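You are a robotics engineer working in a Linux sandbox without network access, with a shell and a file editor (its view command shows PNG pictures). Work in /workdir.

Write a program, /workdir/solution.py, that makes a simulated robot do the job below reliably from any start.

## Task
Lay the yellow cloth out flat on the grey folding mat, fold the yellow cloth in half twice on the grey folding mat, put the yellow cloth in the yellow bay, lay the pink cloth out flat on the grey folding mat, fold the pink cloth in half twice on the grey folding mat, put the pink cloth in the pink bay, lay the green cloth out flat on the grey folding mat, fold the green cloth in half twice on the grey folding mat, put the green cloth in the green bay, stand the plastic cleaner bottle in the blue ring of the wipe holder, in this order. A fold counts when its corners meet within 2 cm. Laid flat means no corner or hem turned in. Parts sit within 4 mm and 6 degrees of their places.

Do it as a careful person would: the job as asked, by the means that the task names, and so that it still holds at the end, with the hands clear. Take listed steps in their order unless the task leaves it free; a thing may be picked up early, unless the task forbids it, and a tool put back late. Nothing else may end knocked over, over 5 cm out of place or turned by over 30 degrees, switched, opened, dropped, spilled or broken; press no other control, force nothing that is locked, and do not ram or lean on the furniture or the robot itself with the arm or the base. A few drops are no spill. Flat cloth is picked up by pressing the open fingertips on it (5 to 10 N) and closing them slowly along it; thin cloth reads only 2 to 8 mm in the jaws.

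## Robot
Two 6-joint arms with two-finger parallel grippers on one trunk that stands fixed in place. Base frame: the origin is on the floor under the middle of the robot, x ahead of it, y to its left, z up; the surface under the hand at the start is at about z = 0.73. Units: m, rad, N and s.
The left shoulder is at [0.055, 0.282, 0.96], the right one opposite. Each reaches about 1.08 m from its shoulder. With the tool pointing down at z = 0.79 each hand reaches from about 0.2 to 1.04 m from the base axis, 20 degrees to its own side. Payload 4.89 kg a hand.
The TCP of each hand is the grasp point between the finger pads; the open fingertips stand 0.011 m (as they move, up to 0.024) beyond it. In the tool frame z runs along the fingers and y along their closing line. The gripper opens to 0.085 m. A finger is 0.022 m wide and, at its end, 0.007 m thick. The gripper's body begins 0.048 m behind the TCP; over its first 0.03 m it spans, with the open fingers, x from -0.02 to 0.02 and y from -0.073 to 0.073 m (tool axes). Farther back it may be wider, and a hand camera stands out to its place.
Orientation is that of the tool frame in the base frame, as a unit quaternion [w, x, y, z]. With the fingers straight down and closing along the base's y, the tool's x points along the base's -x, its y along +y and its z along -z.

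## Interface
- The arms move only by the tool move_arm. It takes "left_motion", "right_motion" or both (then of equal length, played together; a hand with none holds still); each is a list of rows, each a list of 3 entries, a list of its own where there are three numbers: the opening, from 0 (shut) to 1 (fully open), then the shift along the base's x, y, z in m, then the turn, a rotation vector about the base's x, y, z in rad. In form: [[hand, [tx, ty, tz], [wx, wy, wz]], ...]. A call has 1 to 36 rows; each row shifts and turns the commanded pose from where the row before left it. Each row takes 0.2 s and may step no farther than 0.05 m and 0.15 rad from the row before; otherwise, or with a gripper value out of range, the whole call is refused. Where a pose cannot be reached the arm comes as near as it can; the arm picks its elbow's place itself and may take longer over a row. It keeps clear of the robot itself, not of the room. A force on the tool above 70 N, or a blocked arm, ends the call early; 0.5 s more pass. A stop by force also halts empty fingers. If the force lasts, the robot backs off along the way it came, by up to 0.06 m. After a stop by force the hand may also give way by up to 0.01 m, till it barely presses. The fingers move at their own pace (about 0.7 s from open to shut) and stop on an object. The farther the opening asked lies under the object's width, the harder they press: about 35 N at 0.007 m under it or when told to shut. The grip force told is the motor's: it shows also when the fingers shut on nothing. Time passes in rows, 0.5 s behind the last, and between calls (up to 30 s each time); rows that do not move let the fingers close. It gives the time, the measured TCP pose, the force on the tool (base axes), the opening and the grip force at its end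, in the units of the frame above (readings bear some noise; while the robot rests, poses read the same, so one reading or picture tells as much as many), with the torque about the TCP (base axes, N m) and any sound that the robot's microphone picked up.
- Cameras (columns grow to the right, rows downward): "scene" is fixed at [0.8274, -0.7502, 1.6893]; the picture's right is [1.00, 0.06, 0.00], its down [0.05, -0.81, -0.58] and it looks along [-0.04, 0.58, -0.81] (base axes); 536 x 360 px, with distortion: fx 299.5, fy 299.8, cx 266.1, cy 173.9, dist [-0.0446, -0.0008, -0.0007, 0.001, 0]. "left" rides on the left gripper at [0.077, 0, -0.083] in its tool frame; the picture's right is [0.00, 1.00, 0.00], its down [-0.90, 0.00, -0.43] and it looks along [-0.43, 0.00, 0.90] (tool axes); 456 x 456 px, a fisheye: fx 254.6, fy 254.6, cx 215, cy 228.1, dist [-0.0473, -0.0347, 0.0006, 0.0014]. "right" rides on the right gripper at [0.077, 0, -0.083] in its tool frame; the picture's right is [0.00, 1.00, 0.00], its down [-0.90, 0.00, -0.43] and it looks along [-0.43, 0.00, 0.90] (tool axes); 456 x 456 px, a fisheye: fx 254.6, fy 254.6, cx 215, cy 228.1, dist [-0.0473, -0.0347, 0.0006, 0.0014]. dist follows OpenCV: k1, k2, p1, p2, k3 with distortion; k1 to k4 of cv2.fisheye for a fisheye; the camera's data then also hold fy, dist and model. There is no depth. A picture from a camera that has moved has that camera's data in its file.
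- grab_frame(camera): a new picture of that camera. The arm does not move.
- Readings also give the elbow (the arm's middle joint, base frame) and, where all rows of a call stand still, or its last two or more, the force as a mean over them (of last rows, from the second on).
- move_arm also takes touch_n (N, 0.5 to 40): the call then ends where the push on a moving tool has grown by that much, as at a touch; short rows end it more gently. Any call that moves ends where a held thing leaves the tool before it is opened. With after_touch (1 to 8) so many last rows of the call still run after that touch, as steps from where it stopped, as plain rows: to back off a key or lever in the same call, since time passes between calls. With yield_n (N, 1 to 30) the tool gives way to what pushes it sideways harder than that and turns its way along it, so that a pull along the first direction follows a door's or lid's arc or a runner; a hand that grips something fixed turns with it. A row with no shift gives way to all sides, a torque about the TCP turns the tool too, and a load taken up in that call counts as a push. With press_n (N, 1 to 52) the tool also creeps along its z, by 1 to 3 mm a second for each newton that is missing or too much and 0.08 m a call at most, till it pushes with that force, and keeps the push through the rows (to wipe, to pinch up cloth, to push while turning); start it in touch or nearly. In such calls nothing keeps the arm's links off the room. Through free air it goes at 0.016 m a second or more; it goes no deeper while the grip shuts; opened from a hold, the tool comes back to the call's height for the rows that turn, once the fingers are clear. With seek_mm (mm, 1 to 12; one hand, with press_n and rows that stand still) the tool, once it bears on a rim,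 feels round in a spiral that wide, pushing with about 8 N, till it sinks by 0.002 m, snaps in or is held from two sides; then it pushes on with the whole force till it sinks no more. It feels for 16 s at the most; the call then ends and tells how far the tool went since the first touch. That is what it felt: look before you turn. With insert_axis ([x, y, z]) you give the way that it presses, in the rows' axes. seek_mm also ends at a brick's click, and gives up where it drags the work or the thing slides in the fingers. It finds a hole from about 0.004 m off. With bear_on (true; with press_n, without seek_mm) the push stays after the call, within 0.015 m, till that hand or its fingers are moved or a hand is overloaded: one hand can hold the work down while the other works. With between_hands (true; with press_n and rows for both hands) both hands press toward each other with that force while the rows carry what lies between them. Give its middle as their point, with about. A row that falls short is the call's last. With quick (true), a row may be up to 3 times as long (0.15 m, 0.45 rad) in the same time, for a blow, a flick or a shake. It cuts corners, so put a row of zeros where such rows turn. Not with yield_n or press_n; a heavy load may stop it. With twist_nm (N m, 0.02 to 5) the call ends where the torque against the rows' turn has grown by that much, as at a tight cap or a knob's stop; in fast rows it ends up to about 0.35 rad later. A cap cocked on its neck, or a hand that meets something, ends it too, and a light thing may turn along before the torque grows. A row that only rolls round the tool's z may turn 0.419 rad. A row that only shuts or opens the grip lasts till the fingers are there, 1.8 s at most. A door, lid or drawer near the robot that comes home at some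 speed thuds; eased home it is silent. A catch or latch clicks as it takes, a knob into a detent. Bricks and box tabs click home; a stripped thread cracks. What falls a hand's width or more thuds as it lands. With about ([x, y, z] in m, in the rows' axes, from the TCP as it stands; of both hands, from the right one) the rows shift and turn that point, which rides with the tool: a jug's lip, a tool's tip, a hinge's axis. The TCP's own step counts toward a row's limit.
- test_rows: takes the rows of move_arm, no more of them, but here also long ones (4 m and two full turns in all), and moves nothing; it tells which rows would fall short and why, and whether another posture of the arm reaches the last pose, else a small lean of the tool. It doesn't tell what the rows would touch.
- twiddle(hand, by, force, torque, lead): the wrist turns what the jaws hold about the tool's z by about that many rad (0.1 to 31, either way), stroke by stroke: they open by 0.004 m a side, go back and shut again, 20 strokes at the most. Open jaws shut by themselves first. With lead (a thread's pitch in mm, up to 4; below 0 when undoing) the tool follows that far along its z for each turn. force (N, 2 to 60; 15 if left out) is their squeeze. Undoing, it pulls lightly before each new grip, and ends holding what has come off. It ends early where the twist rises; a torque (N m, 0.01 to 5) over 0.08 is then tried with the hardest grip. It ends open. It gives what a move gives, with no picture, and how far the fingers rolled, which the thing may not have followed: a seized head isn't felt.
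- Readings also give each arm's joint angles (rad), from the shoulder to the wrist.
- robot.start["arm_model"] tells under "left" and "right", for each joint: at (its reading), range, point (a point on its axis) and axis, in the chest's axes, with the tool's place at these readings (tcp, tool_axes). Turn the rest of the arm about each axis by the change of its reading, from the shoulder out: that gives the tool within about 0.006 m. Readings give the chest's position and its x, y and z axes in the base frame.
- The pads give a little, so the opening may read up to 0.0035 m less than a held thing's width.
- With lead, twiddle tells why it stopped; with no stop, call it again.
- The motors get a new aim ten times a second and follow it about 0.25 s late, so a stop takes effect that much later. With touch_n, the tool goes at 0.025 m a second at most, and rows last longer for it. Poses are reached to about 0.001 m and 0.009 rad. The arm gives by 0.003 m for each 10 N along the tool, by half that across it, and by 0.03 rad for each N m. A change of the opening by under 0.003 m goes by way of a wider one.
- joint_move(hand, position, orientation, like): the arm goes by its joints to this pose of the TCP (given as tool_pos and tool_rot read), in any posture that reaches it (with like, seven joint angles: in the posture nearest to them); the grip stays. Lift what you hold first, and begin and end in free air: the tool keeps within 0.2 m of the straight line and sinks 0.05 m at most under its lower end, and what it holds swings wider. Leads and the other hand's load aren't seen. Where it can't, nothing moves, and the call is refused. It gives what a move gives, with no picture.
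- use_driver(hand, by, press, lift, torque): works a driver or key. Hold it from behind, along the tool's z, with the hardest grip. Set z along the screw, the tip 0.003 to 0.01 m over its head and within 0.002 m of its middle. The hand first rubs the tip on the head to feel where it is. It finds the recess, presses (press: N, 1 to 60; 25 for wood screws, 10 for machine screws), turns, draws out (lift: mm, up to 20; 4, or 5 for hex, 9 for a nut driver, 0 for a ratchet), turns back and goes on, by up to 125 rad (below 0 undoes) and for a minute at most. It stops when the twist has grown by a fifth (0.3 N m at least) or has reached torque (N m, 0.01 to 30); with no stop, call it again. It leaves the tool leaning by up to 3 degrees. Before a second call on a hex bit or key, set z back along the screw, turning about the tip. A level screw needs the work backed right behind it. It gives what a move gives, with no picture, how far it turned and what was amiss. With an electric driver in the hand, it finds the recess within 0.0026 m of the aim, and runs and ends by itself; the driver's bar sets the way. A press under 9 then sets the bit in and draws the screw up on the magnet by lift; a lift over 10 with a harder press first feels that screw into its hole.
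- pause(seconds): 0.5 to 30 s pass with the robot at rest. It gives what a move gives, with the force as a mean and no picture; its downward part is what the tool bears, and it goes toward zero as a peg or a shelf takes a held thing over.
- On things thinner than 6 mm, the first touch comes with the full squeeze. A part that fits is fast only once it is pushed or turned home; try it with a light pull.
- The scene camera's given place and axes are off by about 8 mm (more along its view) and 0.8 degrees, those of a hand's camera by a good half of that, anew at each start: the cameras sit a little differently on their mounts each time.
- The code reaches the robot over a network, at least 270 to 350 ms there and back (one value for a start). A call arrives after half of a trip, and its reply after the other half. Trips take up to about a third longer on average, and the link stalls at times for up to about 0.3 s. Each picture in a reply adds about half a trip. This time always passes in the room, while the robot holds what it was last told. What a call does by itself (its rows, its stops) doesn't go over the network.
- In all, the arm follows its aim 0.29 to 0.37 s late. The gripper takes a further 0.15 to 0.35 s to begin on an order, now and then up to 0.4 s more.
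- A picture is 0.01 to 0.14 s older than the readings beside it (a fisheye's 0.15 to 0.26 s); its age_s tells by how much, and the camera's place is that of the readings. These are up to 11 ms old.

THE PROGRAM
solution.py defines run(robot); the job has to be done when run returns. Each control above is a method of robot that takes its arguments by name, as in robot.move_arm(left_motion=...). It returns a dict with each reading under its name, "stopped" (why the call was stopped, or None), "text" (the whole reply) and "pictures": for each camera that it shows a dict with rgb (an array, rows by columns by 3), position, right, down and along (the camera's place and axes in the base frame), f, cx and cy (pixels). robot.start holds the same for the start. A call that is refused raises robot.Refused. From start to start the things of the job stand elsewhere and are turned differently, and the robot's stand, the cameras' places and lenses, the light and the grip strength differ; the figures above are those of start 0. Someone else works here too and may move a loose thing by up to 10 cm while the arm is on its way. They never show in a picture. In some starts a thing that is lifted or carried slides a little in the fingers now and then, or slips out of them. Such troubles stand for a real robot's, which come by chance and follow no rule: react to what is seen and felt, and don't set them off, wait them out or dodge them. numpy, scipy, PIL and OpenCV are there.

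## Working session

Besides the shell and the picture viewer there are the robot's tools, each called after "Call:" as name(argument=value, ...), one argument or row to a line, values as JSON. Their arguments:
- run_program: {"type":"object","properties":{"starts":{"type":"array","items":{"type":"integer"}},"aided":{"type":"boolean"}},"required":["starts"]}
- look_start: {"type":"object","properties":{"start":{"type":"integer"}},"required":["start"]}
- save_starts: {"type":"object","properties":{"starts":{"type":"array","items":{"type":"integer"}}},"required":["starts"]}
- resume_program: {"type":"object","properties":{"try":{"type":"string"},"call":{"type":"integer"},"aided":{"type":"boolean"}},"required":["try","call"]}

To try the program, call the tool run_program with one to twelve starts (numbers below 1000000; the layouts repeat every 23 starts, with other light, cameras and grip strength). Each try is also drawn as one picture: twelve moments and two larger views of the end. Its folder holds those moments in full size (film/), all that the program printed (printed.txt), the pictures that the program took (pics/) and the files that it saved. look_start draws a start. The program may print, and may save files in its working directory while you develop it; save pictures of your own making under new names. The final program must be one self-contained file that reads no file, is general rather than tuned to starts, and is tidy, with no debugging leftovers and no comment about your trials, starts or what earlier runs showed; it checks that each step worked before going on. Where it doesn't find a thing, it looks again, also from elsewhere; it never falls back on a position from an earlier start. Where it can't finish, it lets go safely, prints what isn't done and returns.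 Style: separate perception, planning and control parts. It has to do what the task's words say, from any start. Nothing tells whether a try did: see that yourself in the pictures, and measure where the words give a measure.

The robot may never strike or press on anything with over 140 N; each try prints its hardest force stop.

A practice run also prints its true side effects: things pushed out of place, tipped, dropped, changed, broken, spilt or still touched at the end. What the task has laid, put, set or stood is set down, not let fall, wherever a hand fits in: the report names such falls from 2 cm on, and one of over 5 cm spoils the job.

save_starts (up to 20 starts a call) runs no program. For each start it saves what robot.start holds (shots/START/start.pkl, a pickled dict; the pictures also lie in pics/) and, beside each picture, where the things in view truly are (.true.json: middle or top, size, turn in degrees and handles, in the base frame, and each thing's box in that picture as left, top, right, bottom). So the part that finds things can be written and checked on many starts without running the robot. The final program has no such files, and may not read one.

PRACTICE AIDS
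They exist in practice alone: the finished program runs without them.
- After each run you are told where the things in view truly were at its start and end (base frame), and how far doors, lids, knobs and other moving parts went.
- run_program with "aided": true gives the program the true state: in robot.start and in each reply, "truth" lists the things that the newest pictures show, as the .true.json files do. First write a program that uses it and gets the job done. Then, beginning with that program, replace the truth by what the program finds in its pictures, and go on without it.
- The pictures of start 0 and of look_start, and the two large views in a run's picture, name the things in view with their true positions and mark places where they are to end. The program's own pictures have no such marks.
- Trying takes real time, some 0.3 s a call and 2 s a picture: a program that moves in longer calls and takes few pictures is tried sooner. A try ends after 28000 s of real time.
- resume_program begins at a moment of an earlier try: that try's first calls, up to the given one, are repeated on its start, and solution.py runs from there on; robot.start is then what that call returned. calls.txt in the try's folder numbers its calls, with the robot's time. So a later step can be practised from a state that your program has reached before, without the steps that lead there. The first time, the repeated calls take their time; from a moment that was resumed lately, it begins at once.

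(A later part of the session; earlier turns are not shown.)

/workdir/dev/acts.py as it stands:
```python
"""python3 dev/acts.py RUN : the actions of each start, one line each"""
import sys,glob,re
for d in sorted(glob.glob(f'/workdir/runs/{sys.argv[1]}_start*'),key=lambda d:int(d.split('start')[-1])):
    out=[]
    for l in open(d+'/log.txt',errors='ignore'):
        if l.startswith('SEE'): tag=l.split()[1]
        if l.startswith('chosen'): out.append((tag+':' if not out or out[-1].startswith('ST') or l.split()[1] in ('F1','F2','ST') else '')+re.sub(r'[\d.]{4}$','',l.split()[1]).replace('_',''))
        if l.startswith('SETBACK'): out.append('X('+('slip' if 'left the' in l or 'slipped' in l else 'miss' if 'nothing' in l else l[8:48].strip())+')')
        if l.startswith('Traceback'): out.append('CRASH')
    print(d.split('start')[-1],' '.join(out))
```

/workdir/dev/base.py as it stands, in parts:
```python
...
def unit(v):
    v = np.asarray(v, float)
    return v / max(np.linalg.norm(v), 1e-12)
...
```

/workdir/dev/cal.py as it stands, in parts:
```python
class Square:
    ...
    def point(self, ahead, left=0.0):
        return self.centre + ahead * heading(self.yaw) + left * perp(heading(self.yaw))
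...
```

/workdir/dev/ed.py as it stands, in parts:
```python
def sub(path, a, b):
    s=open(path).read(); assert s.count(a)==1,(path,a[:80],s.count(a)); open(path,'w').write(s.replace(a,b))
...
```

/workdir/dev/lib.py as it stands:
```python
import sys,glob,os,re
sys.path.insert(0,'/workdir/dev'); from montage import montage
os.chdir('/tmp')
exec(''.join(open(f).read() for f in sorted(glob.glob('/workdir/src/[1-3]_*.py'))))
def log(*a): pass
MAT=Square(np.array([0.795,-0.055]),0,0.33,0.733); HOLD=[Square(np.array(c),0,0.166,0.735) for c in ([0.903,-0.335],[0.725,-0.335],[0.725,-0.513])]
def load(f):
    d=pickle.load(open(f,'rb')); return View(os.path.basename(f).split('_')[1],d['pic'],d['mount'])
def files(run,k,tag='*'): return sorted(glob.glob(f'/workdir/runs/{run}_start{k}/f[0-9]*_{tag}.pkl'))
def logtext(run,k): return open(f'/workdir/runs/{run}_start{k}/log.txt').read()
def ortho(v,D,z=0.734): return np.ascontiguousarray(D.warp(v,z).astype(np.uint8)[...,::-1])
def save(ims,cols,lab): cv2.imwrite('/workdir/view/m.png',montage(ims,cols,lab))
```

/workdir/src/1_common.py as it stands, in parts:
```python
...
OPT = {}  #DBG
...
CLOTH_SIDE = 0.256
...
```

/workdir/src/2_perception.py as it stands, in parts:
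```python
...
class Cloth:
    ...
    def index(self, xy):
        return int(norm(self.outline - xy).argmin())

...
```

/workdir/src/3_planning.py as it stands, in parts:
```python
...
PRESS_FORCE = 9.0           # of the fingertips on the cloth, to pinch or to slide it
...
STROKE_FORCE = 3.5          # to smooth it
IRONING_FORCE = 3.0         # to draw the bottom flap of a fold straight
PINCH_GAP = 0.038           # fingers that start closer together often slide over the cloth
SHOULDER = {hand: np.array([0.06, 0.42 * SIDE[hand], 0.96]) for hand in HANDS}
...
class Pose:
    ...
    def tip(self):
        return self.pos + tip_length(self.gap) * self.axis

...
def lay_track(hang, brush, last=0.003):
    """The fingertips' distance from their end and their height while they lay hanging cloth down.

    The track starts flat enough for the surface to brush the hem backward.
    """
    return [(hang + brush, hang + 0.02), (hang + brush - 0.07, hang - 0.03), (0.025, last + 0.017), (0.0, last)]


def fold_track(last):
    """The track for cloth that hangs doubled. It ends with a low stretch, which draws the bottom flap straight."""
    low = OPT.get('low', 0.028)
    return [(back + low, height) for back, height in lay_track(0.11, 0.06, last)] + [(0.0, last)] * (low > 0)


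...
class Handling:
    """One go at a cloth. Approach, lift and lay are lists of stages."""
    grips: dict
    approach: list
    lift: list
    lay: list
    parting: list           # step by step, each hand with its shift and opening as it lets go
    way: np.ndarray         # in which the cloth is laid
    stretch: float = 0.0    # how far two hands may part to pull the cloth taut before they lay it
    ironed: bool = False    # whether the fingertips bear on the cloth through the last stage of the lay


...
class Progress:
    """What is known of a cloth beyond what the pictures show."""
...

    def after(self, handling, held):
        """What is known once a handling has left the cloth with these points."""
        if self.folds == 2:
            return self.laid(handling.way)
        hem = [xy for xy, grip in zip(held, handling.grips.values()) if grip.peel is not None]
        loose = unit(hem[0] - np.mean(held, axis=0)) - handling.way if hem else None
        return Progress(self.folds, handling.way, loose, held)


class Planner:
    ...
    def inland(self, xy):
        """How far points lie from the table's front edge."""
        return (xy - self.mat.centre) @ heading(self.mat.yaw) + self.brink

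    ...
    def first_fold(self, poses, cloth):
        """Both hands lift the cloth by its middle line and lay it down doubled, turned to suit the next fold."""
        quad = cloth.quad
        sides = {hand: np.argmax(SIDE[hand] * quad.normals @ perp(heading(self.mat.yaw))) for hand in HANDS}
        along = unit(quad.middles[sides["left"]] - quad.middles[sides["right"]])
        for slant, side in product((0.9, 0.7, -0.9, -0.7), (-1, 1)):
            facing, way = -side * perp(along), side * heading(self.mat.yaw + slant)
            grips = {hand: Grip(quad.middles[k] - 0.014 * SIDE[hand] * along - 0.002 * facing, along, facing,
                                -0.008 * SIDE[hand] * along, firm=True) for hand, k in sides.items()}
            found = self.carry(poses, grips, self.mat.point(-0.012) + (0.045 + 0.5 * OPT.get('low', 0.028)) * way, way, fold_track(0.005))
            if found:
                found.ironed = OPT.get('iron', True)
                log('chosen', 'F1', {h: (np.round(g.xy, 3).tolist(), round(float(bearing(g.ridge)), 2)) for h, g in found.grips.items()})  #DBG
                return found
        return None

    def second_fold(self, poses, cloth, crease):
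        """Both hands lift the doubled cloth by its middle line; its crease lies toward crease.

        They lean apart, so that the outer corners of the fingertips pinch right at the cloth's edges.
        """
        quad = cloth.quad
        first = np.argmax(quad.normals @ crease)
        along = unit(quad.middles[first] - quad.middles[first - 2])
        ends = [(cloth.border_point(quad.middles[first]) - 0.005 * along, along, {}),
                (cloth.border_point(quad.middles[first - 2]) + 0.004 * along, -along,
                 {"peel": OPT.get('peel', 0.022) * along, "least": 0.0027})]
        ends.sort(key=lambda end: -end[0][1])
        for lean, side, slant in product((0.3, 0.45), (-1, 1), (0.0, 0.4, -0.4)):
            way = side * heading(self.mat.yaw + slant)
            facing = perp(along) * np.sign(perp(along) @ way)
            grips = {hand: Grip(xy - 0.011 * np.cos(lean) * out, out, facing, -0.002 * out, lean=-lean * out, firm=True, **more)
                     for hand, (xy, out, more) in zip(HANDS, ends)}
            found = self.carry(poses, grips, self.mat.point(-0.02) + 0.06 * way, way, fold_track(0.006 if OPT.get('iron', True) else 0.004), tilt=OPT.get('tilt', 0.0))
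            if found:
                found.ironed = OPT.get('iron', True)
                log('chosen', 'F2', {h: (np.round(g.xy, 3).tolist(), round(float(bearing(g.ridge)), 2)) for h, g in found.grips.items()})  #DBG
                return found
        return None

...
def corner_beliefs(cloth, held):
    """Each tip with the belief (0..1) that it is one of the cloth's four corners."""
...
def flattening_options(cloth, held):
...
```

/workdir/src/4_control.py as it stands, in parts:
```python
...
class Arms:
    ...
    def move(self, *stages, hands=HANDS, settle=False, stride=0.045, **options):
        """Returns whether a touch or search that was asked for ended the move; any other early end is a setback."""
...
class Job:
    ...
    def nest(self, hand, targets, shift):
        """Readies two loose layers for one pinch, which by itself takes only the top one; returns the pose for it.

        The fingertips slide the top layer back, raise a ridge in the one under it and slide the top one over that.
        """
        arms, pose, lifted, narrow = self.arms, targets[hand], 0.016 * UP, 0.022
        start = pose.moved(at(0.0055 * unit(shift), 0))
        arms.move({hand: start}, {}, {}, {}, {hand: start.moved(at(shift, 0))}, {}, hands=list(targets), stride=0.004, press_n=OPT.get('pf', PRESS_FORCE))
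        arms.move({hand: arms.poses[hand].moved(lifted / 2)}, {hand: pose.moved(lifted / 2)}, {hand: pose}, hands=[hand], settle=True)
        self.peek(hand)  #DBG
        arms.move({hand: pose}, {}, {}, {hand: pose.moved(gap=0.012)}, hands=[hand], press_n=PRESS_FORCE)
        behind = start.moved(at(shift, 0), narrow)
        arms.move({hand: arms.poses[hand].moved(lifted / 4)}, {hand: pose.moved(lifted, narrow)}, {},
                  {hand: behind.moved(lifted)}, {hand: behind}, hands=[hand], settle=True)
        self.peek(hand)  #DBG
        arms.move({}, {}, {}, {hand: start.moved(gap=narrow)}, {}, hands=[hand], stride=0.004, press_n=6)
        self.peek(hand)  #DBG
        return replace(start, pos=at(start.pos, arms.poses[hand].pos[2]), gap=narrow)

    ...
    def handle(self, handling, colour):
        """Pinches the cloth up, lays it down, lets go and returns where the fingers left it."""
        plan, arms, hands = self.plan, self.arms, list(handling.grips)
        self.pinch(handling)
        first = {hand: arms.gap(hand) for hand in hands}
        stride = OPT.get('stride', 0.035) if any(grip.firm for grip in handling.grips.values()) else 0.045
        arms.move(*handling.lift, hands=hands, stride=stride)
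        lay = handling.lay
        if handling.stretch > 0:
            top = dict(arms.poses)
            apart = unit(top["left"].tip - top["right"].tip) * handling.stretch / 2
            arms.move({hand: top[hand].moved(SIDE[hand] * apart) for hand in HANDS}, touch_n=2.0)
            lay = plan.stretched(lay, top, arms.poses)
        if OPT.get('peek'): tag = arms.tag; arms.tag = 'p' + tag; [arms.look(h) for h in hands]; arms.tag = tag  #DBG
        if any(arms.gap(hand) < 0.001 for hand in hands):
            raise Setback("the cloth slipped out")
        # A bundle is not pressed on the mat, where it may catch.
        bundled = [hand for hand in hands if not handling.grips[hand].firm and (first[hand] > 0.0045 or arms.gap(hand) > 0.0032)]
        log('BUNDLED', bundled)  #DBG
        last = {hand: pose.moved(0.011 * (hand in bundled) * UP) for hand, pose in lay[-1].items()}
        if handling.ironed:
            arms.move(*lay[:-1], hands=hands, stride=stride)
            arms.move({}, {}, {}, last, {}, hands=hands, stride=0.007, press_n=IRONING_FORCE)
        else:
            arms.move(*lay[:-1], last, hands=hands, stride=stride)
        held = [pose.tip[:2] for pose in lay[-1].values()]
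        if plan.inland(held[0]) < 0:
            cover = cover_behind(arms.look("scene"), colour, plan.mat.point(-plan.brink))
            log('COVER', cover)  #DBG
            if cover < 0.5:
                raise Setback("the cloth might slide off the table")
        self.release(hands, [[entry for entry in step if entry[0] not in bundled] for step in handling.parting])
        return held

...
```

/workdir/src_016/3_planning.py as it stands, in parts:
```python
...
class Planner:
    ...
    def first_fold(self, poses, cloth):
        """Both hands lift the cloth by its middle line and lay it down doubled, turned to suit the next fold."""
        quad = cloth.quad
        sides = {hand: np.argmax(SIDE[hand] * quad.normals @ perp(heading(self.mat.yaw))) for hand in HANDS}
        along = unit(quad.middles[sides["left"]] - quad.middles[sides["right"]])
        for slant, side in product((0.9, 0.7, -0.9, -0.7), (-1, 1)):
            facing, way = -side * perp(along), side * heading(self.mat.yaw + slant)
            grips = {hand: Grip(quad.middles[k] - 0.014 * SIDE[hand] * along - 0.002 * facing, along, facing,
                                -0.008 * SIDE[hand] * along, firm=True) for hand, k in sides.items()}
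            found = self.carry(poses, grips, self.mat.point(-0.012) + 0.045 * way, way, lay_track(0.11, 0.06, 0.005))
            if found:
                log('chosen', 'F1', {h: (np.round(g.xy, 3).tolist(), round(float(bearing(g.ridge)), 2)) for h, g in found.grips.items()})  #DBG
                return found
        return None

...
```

```bash
cd /workdir; python3 dev/f5.py 018 | cut -c1-220 | tail -80; python3 dev/tv.py 018 320 5 no; python3 dev/acts.py 018 | cut -c1-400
```

```text
85 g8 F1iron 0 short [0.124, 0.1254] F2 1 0.0 4.5/1.9 | no ('0.0061', '0.014', '[0.0015, 0.0198, 0.0031]', '1.0286', '0.1705')
86 g8 F1iron 0 short [0.1264, 0.1298] F2 1 0.0 3.6/2.0 | no ('0.0108', '0.007', '[0.0044, 0.0012, 0.0171]', '1.0355', '0.1833')
88 p14 F1iron 0 short [0.1238, 0.1302] F2 1 0.0 3.5/2.2 | OK ('0.0044', '-0.0024', '[0.0036, 0.0026, 0.0071]', '0.959', '0.0172')
93 y20 F1iron 0 short [0.1248, 0.1255] F2 1 0.0 2.2/0.1 6.4/0.0 | the fingers did  None
83 g8 F1iron 1 short [0.1275, 0.1284] F2 1 0.0 2.3/2.8 2.1/2.8 | the fingers did  None
84 y12 F1iron 1 short [0.122, 0.1251] F2 1 0.0 4.0/1.9 | OK ('0.0023', '0.0011', '[0.008, 0.0022, 0.0047]', '0.9694', '0.095')
87 g12 F1iron 1 short [0.125, 0.1267] F2 1 0.0 1.3/2.1 2.4/1.6 | the fingers did  None
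89 y5 F1iron 1 short [0.1257, 0.1258] F2 1 0.0 3.4/2.5 | OK ('0.0048', '-0.0004', '[0.0017, 0.006, 0.0051]', '0.9425', '0.1173')
90 y12 F1iron 1 short [0.1243, 0.1272] F2 1 0.0 5.0/4.9 | OK ('0.0097', '0.0002', '[0.0045, 0.0026, 0.0133]', '1.0168', '0.0801')
91 y19 F1iron 1 short [0.1257, 0.1281] F2 1 0.0 3.9/1.5 | OK ('0.0063', '0.0018', '[0.0021, 0.0073, 0.0055]', '0.9958', '0.0513')
94 p12 F1iron 1 short [0.1262, 0.1272] F2 1 0.0 3.9/1.9 | no ('0.0185', '-0.0003', '[0.0049, 0.0003, 0.0178]', '1.0318', '0.1461')
88 g23 F1iron 0 short [0.1242, 0.1314] F2 1 0.4 2.3/2.7 2.1/1.9 | the fingers did  None
89 p25 F1iron 0 short [0.1239, 0.1249] F2 1 0.4 3.7/0.1 3.7/2.3 | OK ('0.008', '0.0076', '[0.0068, 0.0094, 0.0091]', '1.0431', '0.0207')
91 y6 F1iron 0 short [0.1261, 0.1263] F2 1 0.4 3.5/1.7 | no ('0.0086', '0.0179', '[0.0158, 0.0097, 0.0027]', '1.0558', '0.172')
83 g18 F1iron 1 short [0.125, 0.1264] F2 1 0.4 4.7/2.3 | no ('0.0096', '0.0109', '[0.0046, 0.003, 0.0174]', '1.0645', '0.1188')
84 p24 F1iron 1 short [0.1223, 0.1273] F2 1 0.4 4.1/2.1 | OK ('0.0059', '0.0043', '[0.0021, 0.0054, 0.005]', '1.0101', '0.0494')
85 y24 F1iron 1 short [0.1265, 0.1267] F2 1 0.4  | stopped in row 4 None
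86 y24 F1iron 1 short [0.1256, 0.1273] F2 1 0.4 1.9/1.9 2.7/1.9 | no ('0.0332', '0.0399', '[0.003, 0.0299, 0.003]', '1.3516', '0.6122')
87 g19 F1iron 1 short [0.1236, 0.127] F2 1 0.4 0.3/2.3 3.7/1.7 | OK ('0.0018', '0.0056', '[0.0049, 0.003, 0.0088]', '1.0073', '0.0275')
92 g16 F1iron 1 short [0.1241, 0.127] F2 1 0.4 3.9/4.4 | stopped in row 4 None
93 y25 F1iron 1 short [0.1242, 0.1266] F2 1 0.4 4.1/2.3 | OK ('0.0091', '0.006', '[0.006, 0.0133, 0.0134]', '1.0343', '0.0633')
94 p7 F1iron 1 short [0.124, 0.127] F2 1 0.4 3.3/0.0 3.3/0.1 | the fingers did  None
92 p8 F1iron 0 short [0.1225, 0.1248] F2 0 0.6 3.8/2.1 | OK ('0.009', '0.0013', '[0.0035, 0.0024, 0.0047]', '1.0147', '0.0374')
83 g26 F1iron 1 short [0.1263, 0.1266] F2 0 0.6 2.0/2.0 2.0/2.0 | the fingers did  None
84 y4 F1iron 1 short [0.1246, 0.1273] F2 0 0.6 4.1/1.7 | no ('0.007', '0.007', '[0.0048, 0.0028, 0.0198]', '1.025', '0.1112')
85 g17 F1iron 1 short [0.1198, 0.1223] F2 0 0.6 3.9/1.9 | OK ('0.0049', '-0.001', '[0.0018, 0.0039, 0.0099]', '0.9895', '0.0856')
86 g16 F1iron 1 short [0.123, 0.1274] F2 0 0.6 4.3/2.2 | OK ('0.0069', '0.005', '[0.0036, 0.0017, 0.0125]', '1.0117', '0.0699')
88 p6 F1iron 1 short [0.1213, 0.1228] F2 0 0.6 1.6/2.4 3.7/2.0 | no ('0.0076', '0.0156', '[0.0046, 0.0223, 0.0082]', '1.0295', '0.1693')
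89 p16 F1iron 1 short [0.1242, 0.127] F2 0 0.6 3.6/2.4 | no ('0.007', '0.0209', '[0.0042, 0.0209, 0.0028]', '1.0238', '0.2087')
90 p21 F1iron 1 short [0.1241, 0.1267] F2 0 0.6 4.8/2.5 | OK ('0.0083', '0.0071', '[0.0024, 0.0069, 0.0101]', '1.0186', '0.0808')
91 p27 F1iron 1 short [0.1252, 0.1287] F2 0 0.6 4.0/2.1 | OK ('0.01', '0.0038', '[0.006, 0.0086, 0.0002]', '1.0503', '0.0289')
93 y7 F1iron 1 short [0.1254, 0.1272] F2 0 0.6 2.2/2.8 3.1/2.8 | no ('0.031', '0.0241', '[0.0111, 0.043, 0.0093]', '1.1693', '0.2077')
94 p28 F1iron 1 short [0.1268, 0.1278] F2 0 0.6 3.9/1.9 | OK ('0.0075', '0.0003', '[0.0052, 0.0026, 0.0073]', '0.9881', '0.0835')
83 g0:T T S X(slip) S P2D TOW RUB11 g7:F1 g8:F2 X(the fingers did not get hold of the clot) S S T X(slip) S S P2D TOW RUB11 g17:F1 g18:F2 T S P1 P1 P2V TOW g25:F1 g26:F2 X(the fingers did not get hold of the clot)
84 y0:S P2V TOW y3:F1 y4:F2 T T S P2 P2V TOW y11:F1 y12:F2 y13:ST T S S X(slip) S P2 S P1 P2D TOW p23:F1 p24:F2 p25:ST
85 g0:T T K X(slip) K P1 P2D TOW g7:F1 g8:F2 T S S P1 RUB23 P2D TOW g16:F1 g17:F2 g18:ST T S P2D TOW y23:F1 y24:F2 X(slip) P2 RUB28 P2D
86 g0:T S S P1 P1 P2V TOW g7:F1 g8:F2 T T S K P2D TOW g15:F1 g16:F2 g17:ST T S P2 P2V TOW y23:F1 y24:F2
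87 g0:T T K X(slip) K P1 X(the fingers did not get hold of the clot) P1 P1 RUB18 RUB18 P2D TOW g11:F1 g12:F2 X(the fingers did not get hold of the clot) S P1 P2V TOW RUB9 g18:F1 g19:F2 g20:ST T T T T K P2
88 p0:T T K P2V TOW p5:F1 p6:F2 T T S P1 P2D TOW p13:F1 p14:F2 p15:ST T T K P2 P2D TOW g22:F1 g23:F2 X(the fingers did not get hold of the clot) S
89 y0:T K P2V TOW y4:F1 y5:F2 y6:ST T T T P1 P0 P2D TOW RUB11 p15:F1 p16:F2 T T S P1 P1 P2V TOW p24:F1 p25:F2 p26:ST
90 y0:T S K S P1 P1 P2D TOW RUB15 P2V TOW y11:F1 y12:F2 y13:ST T S P0 P1 P2V TOW p20:F1 p21:F2 p22:ST T T S
91 y0:T K P2D P2V TOW y5:F1 y6:F2 T T T T S P1 P1 P2V TOW RUB10 RUB7 y18:F1 y19:F2 y20:ST T S P1 P2D TOW p26:F1 p27:F2 p28:ST
92 p0:T T S K P1 P2V TOW p7:F1 p8:F2 p9:ST T S S P2V TOW g15:F1 g16:F2 X(slip) T T T X(slip) T T T T T T T T T S
93 y0:T K P1 P2D TOW RUB11 y6:F1 y7:F2 T S P1 S P1 S P0 P2D TOW P2V TOW y19:F1 y20:F2 X(the fingers did not get hold of the clot) S P2D TOW y24:F1 y25:F2 y26:ST
94 p0:T S S P2 P2V TOW p6:F1 p7:F2 X(the fingers did not get hold of the clot) P2 P2D TOW p11:F1 p12:F2 T S S P2V TOW RUB11 p19:F1 S P1 P1 P2V TOW RUB13 RUB11 p27:F1 p28:F2 p29:ST
```

View /workdir/view/m.png

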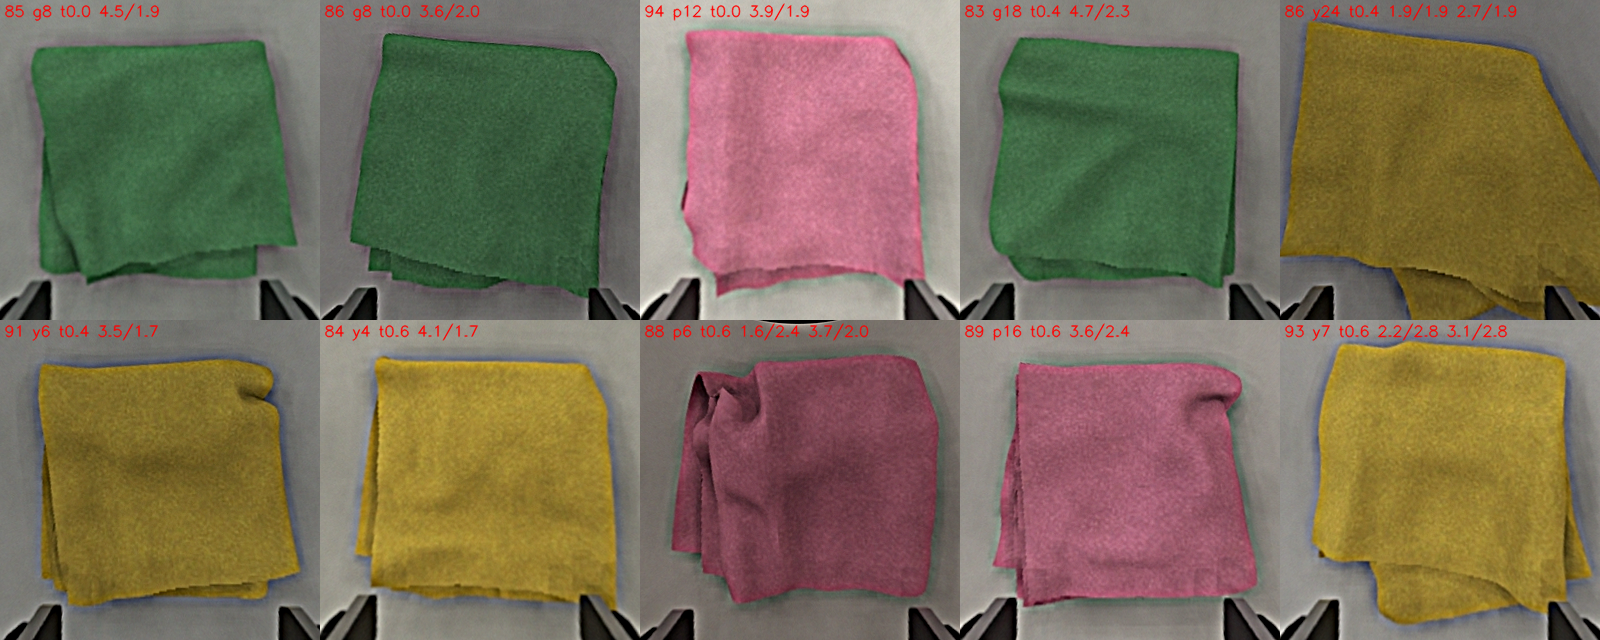

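```bash
cd /workdir; python3 dev/tv.py 018 300 6 OK; cat dev/tv.py
```

```text
"""python3 dev/tv.py RUN S COLS OK|no|bay: canonical top views (crease up, loose side left)"""
exec(open('/workdir/dev/f5.py').read().split("if __name__")[0])
def sharp(g,a=1.5,s=5): g=g.astype(np.float32); return np.clip(g+a*(g-cv2.GaussianBlur(g,(0,0),s)),0,255).astype(np.uint8)
def frame(run,k,tag):
    m=re.search(rf'LOOSE {tag} (\[.*?\]) (\[.*?\]) (\[.*?\])',logtext(run,k))
    if not m: return None
    cr,lo,c=(np.array(eval(x)) for x in m.groups()); return c,cr,perp(cr)*np.sign(perp(cr)@lo)
def canon(run,k,tag,kind,S,half=0.09):
    F=files(run,k,kind+('bay' if 'x' in tag else 'mat')+tag)
    if not F: return np.zeros((S,S,3),np.uint8)
    c,cr,side=frame(run,k,tag)
    v=load(F[0]); u=np.linspace(-half,half,S); xy=c-u[:,None,None]*cr-u[None,:,None]*side
    return sharp(cv2.remap(v.rgb,v.project(np.dstack([xy,np.full((S,S),0.741 if 'x' in tag else 0.739)])).astype(np.float32),None,cv2.INTER_CUBIC)[...,::-1])
if __name__=='__main__':
    run,S,cols,sel=sys.argv[1],int(sys.argv[2]),int(sys.argv[3]),sys.argv[4]; ims=[];lab=[]
    for r in sorted(folds(run),key=lambda r:r['m2'].get('tilt',0)):
        if sel=='no' and r['res']=='no':
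            ims.append(canon(run,r['k'],r['next'],'l',S)); lab.append('%s %s t%s %s'%(r['k'],r['tag'],r['m2'].get('tilt'),r['gaps']))
        if sel=='OK' and r['res']=='OK':
            ims.append(canon(run,r['k'],r['next'],'l',S)); lab.append('%s %s t%s %s'%(r['k'],r['tag'],r['m2'].get('tilt'),r['gaps']))
            M=eval(re.search(r'MODE (.*)',r['after']).group(1)); g=re.findall(r"PINCH \{'right': (\S+)\}",r['after'])
            ims.append(canon(run,r['k'],r['next']+'x1','l',S)); lab.append('%s %s g%s %s %s'%(M.get('rel'),M.get('aside'),g,'pr'*('PROPPED' in r['after']),re.findall(r'STOWED (\S+)',r['after'])))
    save(ims,cols,lab)
```

View /workdir/view/m.png

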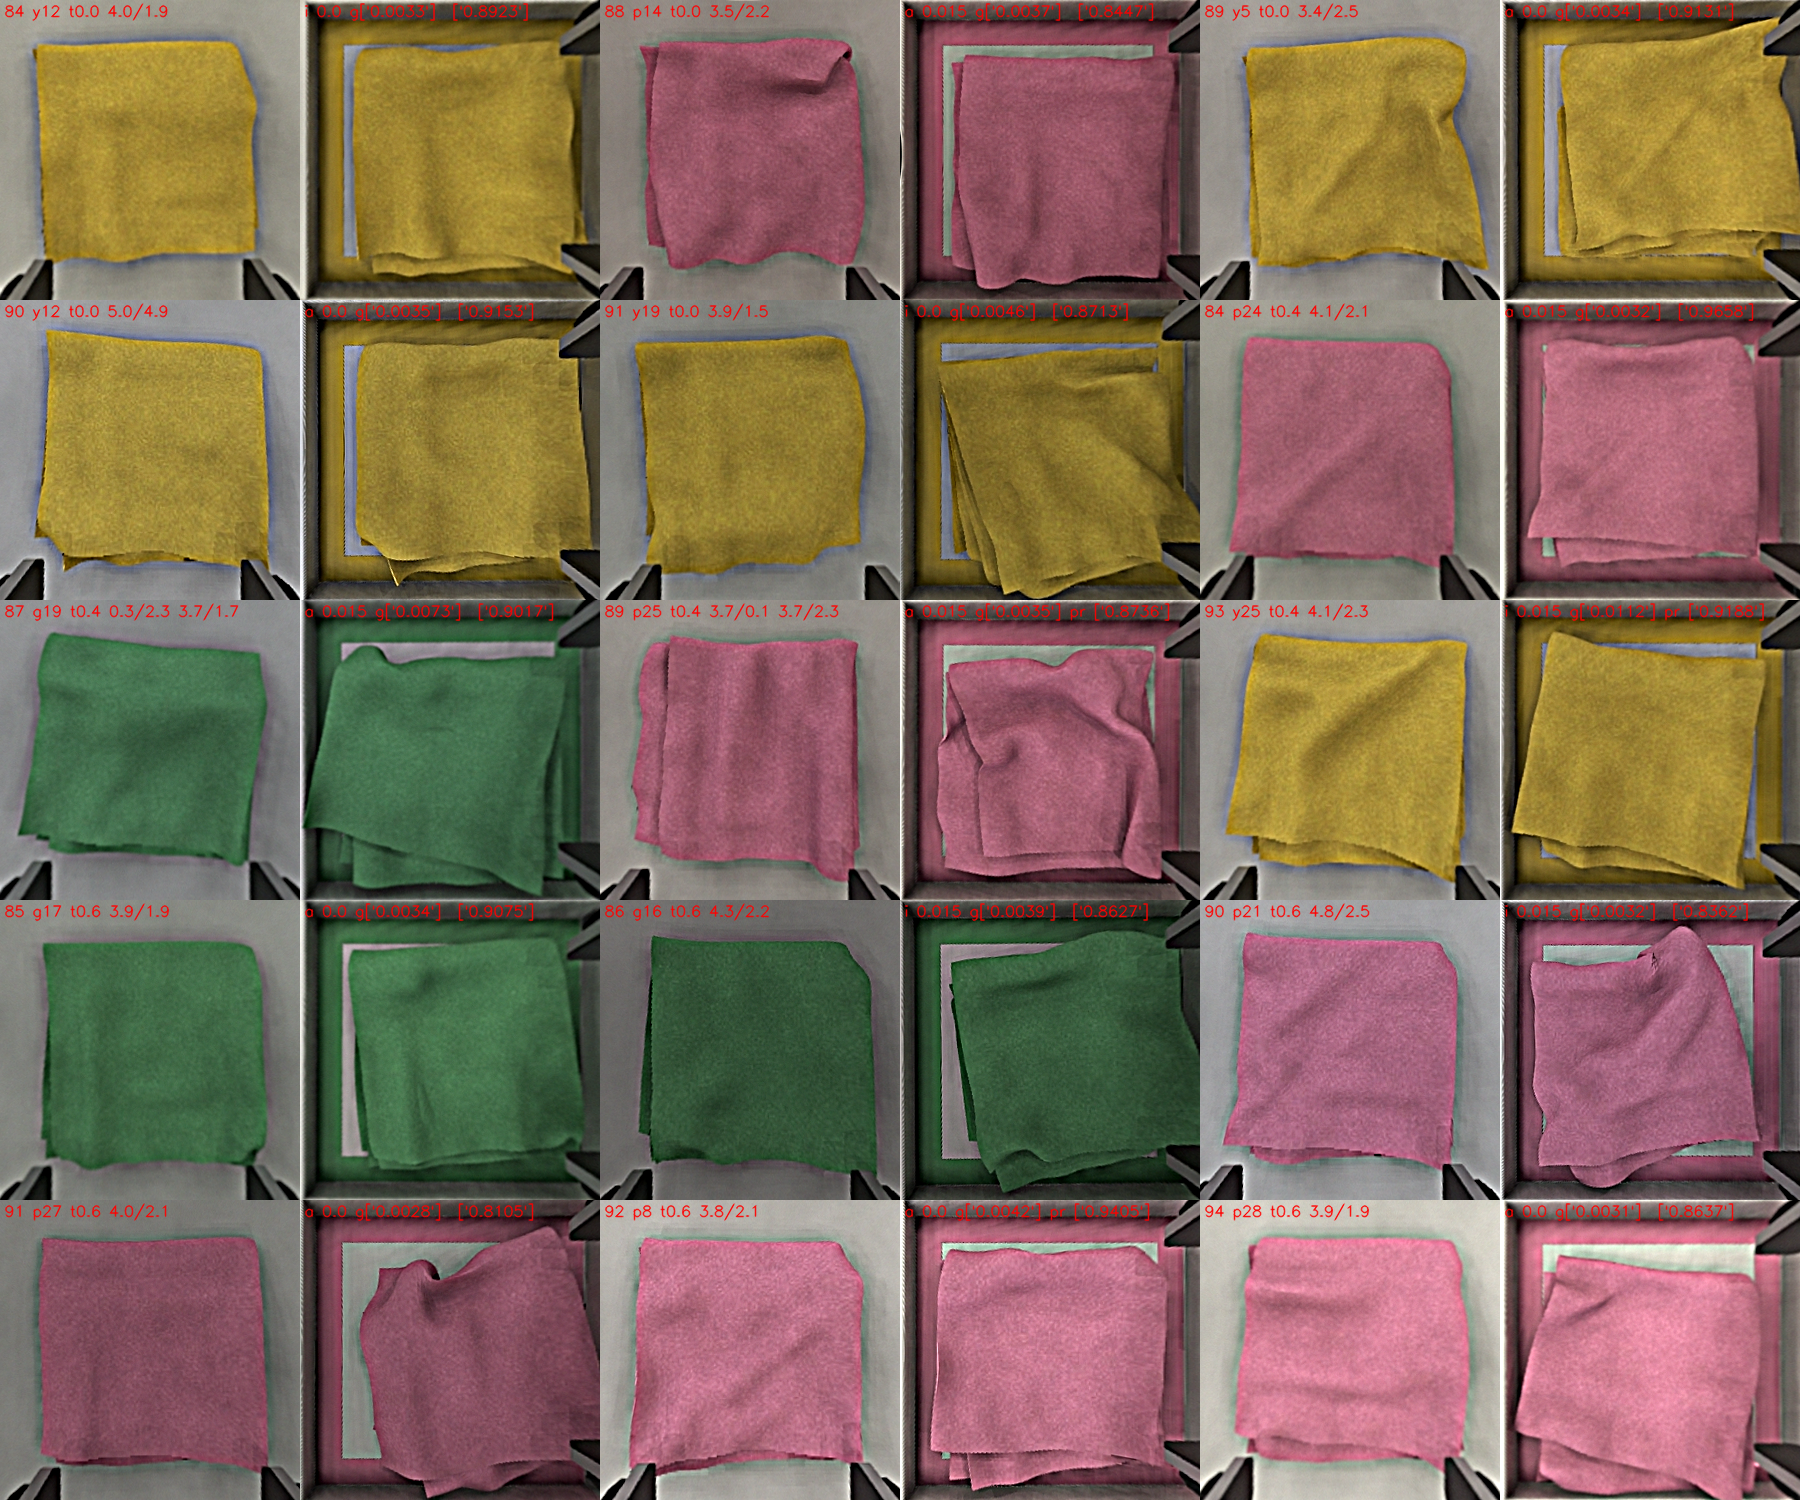

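```bash
cd /workdir; cp -r src src_018; cat > /tmp/e.py <<'EOF'
exec(open('/workdir/dev/ed.py').read())
sub(P,'''IRONING_FORCE = 3.0         # to draw the bottom flap of a fold straight
''','')
sub(P,'''def fold_track(last):
    """The track for cloth that hangs doubled. It ends with a low stretch, which draws the bottom flap straight."""
    low = OPT.get('low', 0.028)
    return [(back + low, height) for back, height in lay_track(0.11, 0.06, last)] + [(0.0, last)] * (low > 0)
''','''def dragging(track, drag):
    """The same track with a low stretch at its end, which draws the bottom layer straight."""
    return [(back + drag, height) for back, height in track] + track[-1:]
''')
sub(P,'''    ironed: bool = False    # whether the fingertips bear on the cloth through the last stage of the lay
''','')
sub(P,'''self.mat.point(-0.012) + (0.045 + 0.5 * OPT.get('low', 0.028)) * way, way, fold_track(0.005))
            if found:
                found.ironed = OPT.get('iron', True)
''','''self.mat.point(-0.012) + 0.045 * way, way, lay_track(0.11, 0.06, 0.005))
            if found:
''')
sub(P,'''OPT.get('peel', 0.022) * along''','''0.022 * along''')
sub(P,'''fold_track(0.006 if OPT.get('iron', True) else 0.004), tilt=OPT.get('tilt', 0.0))
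            if found:
                found.ironed = OPT.get('iron', True)
''','''dragging(lay_track(0.11, 0.06, 0.004), 0.028), tilt=0.6)
            if found:
''')
sub(C,'''        if handling.ironed:
            arms.move(*lay[:-1], hands=hands, stride=stride)
            arms.move({}, {}, {}, last, {}, hands=hands, stride=0.007, press_n=IRONING_FORCE)
        else:
            arms.move(*lay[:-1], last, hands=hands, stride=stride)
''','''        arms.move(*lay[:-1], last, hands=hands, stride=stride)
''')
sub(C,"press_n=OPT.get('pf', PRESS_FORCE)","press_n=PRESS_FORCE")
sub(C,"OPT.get('stride', 0.035)","0.035")
# hint at true corners
sub(P,'''    def after(self, handling, held):
''','''    def corners_of(self, cloth):
        """The tips that may be corners; those at the creases of a folded cloth are not."""
        folds = round(np.log2(CLOTH_SIDE ** 2 / cloth.area))
        if self.folds is None or folds < 1 or cloth.quad.stray > 0.025 or not 0 <= folds - self.folds <= 1:
            return cloth.tips
        toward = -self.crease if folds == 1 and self.folds == 0 else self.loose
        return [tip for tip in cloth.tips if toward is None or unit(tip.xy - cloth.centre) @ unit(toward) > 0.25]

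    def after(self, handling, held):
''')
EOF
python3 /tmp/e.py; cat dev/ed.py; cat dev/guard.py; sed -n 1,200p dev/mock.py; sed -n 355,410p src/2_perception.py
```

```text
def sub(path, a, b):
    s=open(path).read(); assert s.count(a)==1,(path,a[:80],s.count(a)); open(path,'w').write(s.replace(a,b))
K='/workdir/src/1_common.py'; P='/workdir/src/2_perception.py'; L='/workdir/src/3_planning.py'; C='/workdir/src/4_control.py'

_run = run
def run(robot):
    import traceback
    try: _run(robot)
    except Exception as e:
        log(traceback.format_exc()); print('EXC', repr(e)[:100])
"""Kinematic stand-in for the robot: checks row limits and reach, draws a flat world. For smoke tests only."""
import sys, os, pickle, json, runpy, tempfile, shutil
import numpy as np, cv2
from scipy.spatial.transform import Rotation as R
B=runpy.run_path('/workdir/dev/base.py')
class Refused(Exception): pass
COL={'pink':(190,100,130),'green':(60,140,80),'yellow':(190,160,40)}
sq=lambda c,h:np.array(c)+np.array(h)*np.array([[1,1],[1,-1],[-1,-1],[-1,1]])
BAY={'yellow':[0.903,-0.335],'pink':[0.725,-0.335],'green':[0.725,-0.513]}
PILE={'yellow':[0.74,0.22],'pink':[0.97,0.2],'green':[0.814,0.395]}
KITE=np.array([[0.745,-0.2],[0.82,0.06],[0.75,0.14],[0.68,0.07]])
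def rot(P,a):
    c=P.mean(0); return c+(P-c)@np.array([[np.cos(a),np.sin(a)],[-np.sin(a),np.cos(a)]])
SEQ=[None,KITE,np.array([[0.88,-0.18],[0.85,0.06],[0.72,0.12],[0.63,-0.1]]),sq([0.687,-0.055],[0.098,0.128]),sq([0.785,-0.055],0.128),rot(sq([0.783,-0.055],[0.065,0.128]),0.9),sq([0.775,-0.055],0.065),"bay"]
class Mock:
    Refused=Refused
    def __init__(s,k=0):
        s.start=pickle.load(open(f'/workdir/shots/{k}/start.pkl','rb'))
        T={t['name']:t for t in json.load(open(f'/workdir/shots/{k}/pics/000_scene.true.json'))['things']}
        s.bottle=np.array([*T['plastic cleaner bottle']['centre'][:2],0.73]); s.inhand=None
        s.p={h:np.array(s.start[h+'_tool_pos']) for h in B['HANDS']}
        s.R={h:R.from_quat(np.roll(s.start[h+'_tool_rot'],-1)) for h in B['HANDS']}
        s.g={h:1 for h in B['HANDS']}; s.t=0; s.stage={c:0 for c in COL}; s.held=None
        s.G=B['Grid']([0.9,0],np.array([0.5,0.8]),0.001); s.draw()
    def shape(s,c):
        P=SEQ[min(s.stage[c],7)]
        return np.array(PILE[c])+0.075*np.array([[1,0.1],[0,-1],[-1,0],[0.1,1]]) if P is None else sq(BAY[c],0.062) if isinstance(P,str) else P
    def cur(s): return next((c for c in ('yellow','pink','green') if s.stage[c]<7),'green')
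    def draw(s):
        w=np.full(s.G.shape+(3,),85,np.uint8)
        def poly(P,c): cv2.fillPoly(w,[np.round(s.G.px(np.array(P))).astype(np.int32)],c)
        poly(sq([0.291,0],[0.3,0.8]),(110,105,95)); poly(sq([0.795,-0.055],0.165),(175,175,172)); poly(sq([0.814,-0.424],0.184),(200,200,200))
        for c,p in BAY.items(): poly(sq(p,0.083),COL[c]); poly(sq(p,0.068),(200,200,200))
        for c in COL: poly(s.shape(c),COL[c])
        s.w=w
    def reply(s,stopped=None,**kw):
        r=dict(stopped=stopped,text='',time_s=round(s.t,1),pictures={})
        for h in s.p:
            r[h+'_tool_pos']=s.p[h].tolist(); r[h+'_tool_rot']=np.roll(s.R[h].as_quat(),1).tolist()
            r[h+'_ft_force']=r[h+'_mean force']=[0,0,6.0 if 'press_n' in kw else 0]; r[h+'_moment']=[0,0,0]
            r[h+'_finger_gap']=max(s.g[h]*0.085,0.049 if s.inhand is not None and h=='right' else 0.003); r[h+'_finger_force']=30*(s.g[h]==0)
        return r
    def move_arm(s,left_motion=None,right_motion=None,**kw):
        M={h:m for h,m in (('left',left_motion),('right',right_motion)) if m is not None}
        assert len({len(m) for m in M.values()})==1
        json.dumps([M,kw]); n=len(next(iter(M.values()))); assert 1<=n<=36
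        worst={h:1 for h in M}; near=1; stopped=None
        for i in range(n):
            for h,m in M.items():
                g,d,w=m[i]; assert 0<=g<=1 and np.linalg.norm(d)<=0.05 and np.linalg.norm(w)<=0.15,(m[i])
                if 'touch_n' in kw and len(M)==2: d=np.array(d)*0.2; stopped='as much as was asked'
                s.p[h]=s.p[h]+d; s.R[h]=R.from_rotvec(w)*s.R[h]
                if s.inhand is not None and h=='right':
                    s.bottle=s.p[h]+s.inhand
                    if s.bottle[2]<0.735 and 'touch_n' in kw: s.p[h][2]+=0.735-s.bottle[2]; s.bottle[2]=0.735; stopped='as much as was asked'
                    if g>0.6: s.inhand=None
                elif h=='right' and g<0.55<s.g[h] and np.linalg.norm(s.p[h][:2]-s.bottle[:2])<0.02: s.inhand=s.bottle-s.p[h]
                elif g==0 and s.g[h]>0: s.held=s.cur()
                elif g>0 and s.g[h]==0 and s.held: s.stage[s.held]+=(s.stage[s.held]!=6 or s.p[h][1]<-0.23); s.held=None; s.draw()
                s.g[h]=g; worst[h]=min(worst[h],B['reach_margin'](h,s.p[h],s.R[h]))
            near=min(near,np.linalg.norm(s.p['left']-s.p['right']))
        s.t+=0.2*n+1.2
        if 'press_n' in kw and len(M)==2 and all(np.linalg.norm(np.sum([r[1] for r in m],0))>0.07 for m in M.values()):
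            c=s.cur(); s.stage[c]+=1; s.draw()
        for h in M:
            if worst[h]<0.001: print('t',round(s.t,1),'REACH',h,round(worst[h],3),s.p[h].round(3))
        if near<0.14: print('t',round(s.t,1),'NEAR',near)
        return s.reply(stopped,**kw)
    def pause(s,seconds): s.t+=seconds; return s.reply()
    def grab_frame(s,camera):
        pic=dict(s.start['pictures'][camera]); s.t+=0.5
        if camera!='scene':
            T=s.R[camera]; pic['position']=s.p[camera]+T.apply([0.077,0,-0.083]); pic['right']=T.apply([0,1,0]); pic['down']=T.apply([-0.903,0,-0.4296]); pic['along']=T.apply([-0.4296,0,0.903])
        v=B['View'](pic); H,W=pic['rgb'].shape[:2]
        m=s.G.px(v.on_plane(np.indices((H,W))[::-1].reshape(2,-1).T,0.733)).reshape(H,W,2).astype(np.float32)
        im=cv2.remap(s.w,m,None,cv2.INTER_LINEAR)
        def cyl(c,r,z0,z1,col):
            P=np.array([[c[0]+r*np.cos(a),c[1]+r*np.sin(a),z] for a in np.arange(0,6.3,0.2) for z in (z0,z1)])
            if (B['unit'](P[0]-v.place)@v.axes[2])>0.4: cv2.fillPoly(im,[cv2.convexHull(np.round(v.project(P)*8).astype(np.int32))],col,shift=3)
        cyl([0.903,-0.513],0.035,0.735,0.77,(25,85,150)); b=s.bottle; cyl(b,0.025,b[2],b[2]+0.1,(200,200,200)); cyl(b,0.0125,b[2]+0.11,b[2]+0.132,(200,50,15))
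        pic['rgb']=im
        return dict(pictures={camera:pic},stopped=None,text='')
if __name__=='__main__':
    d='/tmp/mock'; shutil.rmtree(d,ignore_errors=True); os.makedirs(d); os.chdir(d)
    m=Mock(int(sys.argv[1]))
    runpy.run_path('/workdir/solution.py')['run'](m); print('t',round(m.t),m.stage,m.bottle.round(3))
    if os.path.exists('log.txt'):
        L=open('log.txt').read()
        if 'Traceback' in L: print(L[L.index('Traceback'):])
        print(''.join(l for l in L.splitlines(True) if 'SETBACK' in l),end='')
    """A cloth as seen from above."""
    outline: np.ndarray
    tips: list
    shade: np.ndarray       # the shadow beside each point of the outline: hardly any where a hem lies flat
    others: np.ndarray      # points of the other cloths nearby

    def __post_init__(self):
        self.area = area_of(self.outline)
        moments = cv2.moments((self.outline * 1000).astype(np.float32))
        self.centre = np.array([moments["m10"], moments["m01"]]) / moments["m00"] / 1000
        self.quad = fit_quad(self.outline)
        for corner in self.hem_crossings():
            if not any(tip.cornerness > 0.6 and norm(tip.xy - corner.xy) < 0.012 for tip in self.tips):
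                self.tips = [tip for tip in self.tips if norm(tip.xy - corner.xy) > 0.035] + [corner]

    def hem_crossings(self):
        """The points where two long straight hems would meet squarely, though the corner itself may be ragged."""
        corners = self.quad.corners
        for k, corner in enumerate(corners):
            legs = unit(corners[[k - 1, k - 3]] - corner)
            probes = corner + np.linspace(0.04, 0.13, 8)[:, None, None] * legs
            stray = norm(probes[..., None, :] - self.outline).min(-1).max()
            if self.quad.gaps[k] < 0.022 and stray < 0.006 and abs(legs[0] @ legs[1]) < 0.28:
                yield Tip(corner, legs, np.arccos(legs[0] @ legs[1]), 0.03)

    def index(self, xy):
        return int(norm(self.outline - xy).argmin())

    def is_blunt(self, corner):
        """Whether the outline stays too far from this corner, and turns too gently there, for its tip to lie out."""
        turn = outline_turns(self.outline, 11).take(self.index(corner) + np.arange(-20, 21), mode="wrap").max()
        return turn < min(0.6 + 45 * norm(self.border_point(corner) - corner), 0.95)

    def border_point(self, xy):
        return self.outline[self.index(xy)]

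    def border(self, a, b):
        """The numbers of the outline's points from a to b, the shorter way round."""
        first, count = self.index(a), len(self.outline)
        span = (self.index(b) - first + count // 2) % count - count // 2
        return (first + np.arange(0, span + np.sign(span + 0.5), np.sign(span + 0.5)).astype(int)) % count

    def run(self, tip, way):
        """The outline from a tip on (way: 1 or -1), as far as it goes without a bend."""
        points = self.outline[(self.index(tip.xy) + way * np.arange(int(1000 * CLOTH_SIDE))) % len(self.outline)]
        course = bearing(points[14:] - points[:-14])[3:]
        bends = np.abs(wrap(course - course[6])) > 0.33
        return points[:10 + np.argmax(np.r_[bends, True])]

    def room(self, xy):
        """How far a point is from the other cloths."""
        return norm(self.others - xy).min() if len(self.others) else 1.0


def edge_shade(views, outline, z):
    """How much darker the surface is right beside each point of an outline than a little farther out."""Traceback (most recent call last):
  File "/tmp/e.py", line 2, in <module>
    sub(P,'''IRONING_FORCE = 3.0         # to draw the bottom flap of a fold straight
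    ~~~^^^^^^^^^^^^^^^^^^^^^^^^^^^^^^^^^^^^^^^^^^^^^^^^^^^^^^^^^^^^^^^^^^^^^^^^^^^^^^
    ''','')
    ^^^^^^^
  File "<string>", line 2, in sub
AssertionError: ('/workdir/src/2_perception.py', 'IRONING_FORCE = 3.0         # to draw the bottom flap of a fold straight\n', 0)
```

```bash
cd /workdir; python3 - <<'EOF'
s=open('/tmp/e.py').read()
s=s[:s.index('# hint at true corners')].replace('sub(P,','sub(L,')
s+='''
sub(L,"""    loose: np.ndarray = None        # the diagonal toward the four corners, once it is folded twice
""","""    loose: np.ndarray = None        # the direction in which that fold has left the four corners
""")
sub(L,"""        loose = unit(hem[0] - np.mean(held, axis=0)) - handling.way if hem else None
        return Progress(self.folds, handling.way, loose, held)
""","""        loose = unit(sum(unit(xy - np.mean(held, axis=0)) for xy in hem) - handling.way)
        return Progress(self.folds, handling.way, None if self.folds is None else loose, held)
""")
sub(L,"""        cloth.tips = [tip for tip in cloth.tips if self.inland(tip.xy) > 0.012]
        options = sorted(flattening_options(cloth, progress.held), key=rank, reverse=True)
""","""        cloth.tips = [tip for tip in cloth.tips if self.inland(tip.xy) > 0.012]
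        options = sorted(flattening_options(cloth, progress.held, progress.loose), key=rank, reverse=True)
""")
sub(L,"""def flattening_options(cloth, held):
    cover = cloth.area / CLOTH_SIDE ** 2
    crumpled = np.clip((0.7 - cover) / 0.2, 0.1, 1)
    corners = list(corner_beliefs(cloth, held))
""","""def flattening_options(cloth, held, loose):
    cover = cloth.area / CLOTH_SIDE ** 2
    crumpled = np.clip((0.7 - cover) / 0.2, 0.1, 1)
    corners = list(corner_beliefs(cloth, held))
    if loose is not None and cover < 0.62 and cloth.quad.stray < 0.03:
        # The ends of a crease look like corners, but aren't.
        corners = [(belief if unit(tip.xy - cloth.centre) @ loose > 0.25 else 0.02 * belief, tip) for belief, tip in corners]
""")
sub(C,"Progress(held=progress.held, missed=progress.missed + tried), True","Progress(loose=progress.loose, held=progress.held, missed=progress.missed + tried), True")
'''
exec(s)
EOF
grep -n "loose" src/*.py | head -30
```

```text
src/2_perception.py:102:    loose = (np.abs(wrap(h - hue, 360)) < tolerance) & (v > 0.07)
src/2_perception.py:103:    core = loose & (s > saturation)
src/2_perception.py:107:    mask = loose & ((chroma > 0.5 * np.median(chroma[core])) | (s > 0.8 * np.median(s[core])))
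src/2_perception.py:506:def is_quartered(cloth, crease, loose):
src/2_perception.py:509:    The last crease lies toward crease and the corners toward loose; across from them it may be round.
src/2_perception.py:514:    gaps = np.delete(quad.gaps, np.argmin(quad.corners @ loose))
src/3_planning.py:159:    peel: np.ndarray = None         # to take two loose layers, the top one is slid this far and back
src/3_planning.py:191:    loose: np.ndarray = None        # the direction in which that fold has left the four corners
src/3_planning.py:199:        return replace(self, crease=way, loose=turned(self.loose, bearing(way) - bearing(self.crease)))
src/3_planning.py:206:        loose = unit(sum(unit(xy - np.mean(held, axis=0)) for xy in hem) - handling.way)
src/3_planning.py:207:        return Progress(self.folds, handling.way, None if self.folds is None else loose, held)
src/3_planning.py:476:        options = sorted(flattening_options(cloth, progress.held, progress.loose), key=rank, reverse=True)
src/3_planning.py:540:        aside = OPT.get('aside', 0.0) * perp(out) * np.sign(perp(out) @ progress.loose)
src/3_planning.py:547:            if way @ ahead > -0.7 and progress.laid(way).loose @ ahead < 0:
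src/3_planning.py:683:def flattening_options(cloth, held, loose):
src/3_planning.py:687:    if loose is not None and cover < 0.62 and cloth.quad.stray < 0.03:
src/3_planning.py:689:        corners = [(belief if unit(tip.xy - cloth.centre) @ loose > 0.25 else 0.02 * belief, tip) for belief, tip in corners]
src/4_control.py:160:        """Readies two loose layers for one pinch, which by itself takes only the top one; returns the pose for it.
src/4_control.py:311:        if progress.folds == 1 and is_quartered(cloth, progress.crease, progress.loose):
src/4_control.py:345:                progress, upset = Progress(loose=progress.loose, held=progress.held, missed=progress.missed + tried), True
```

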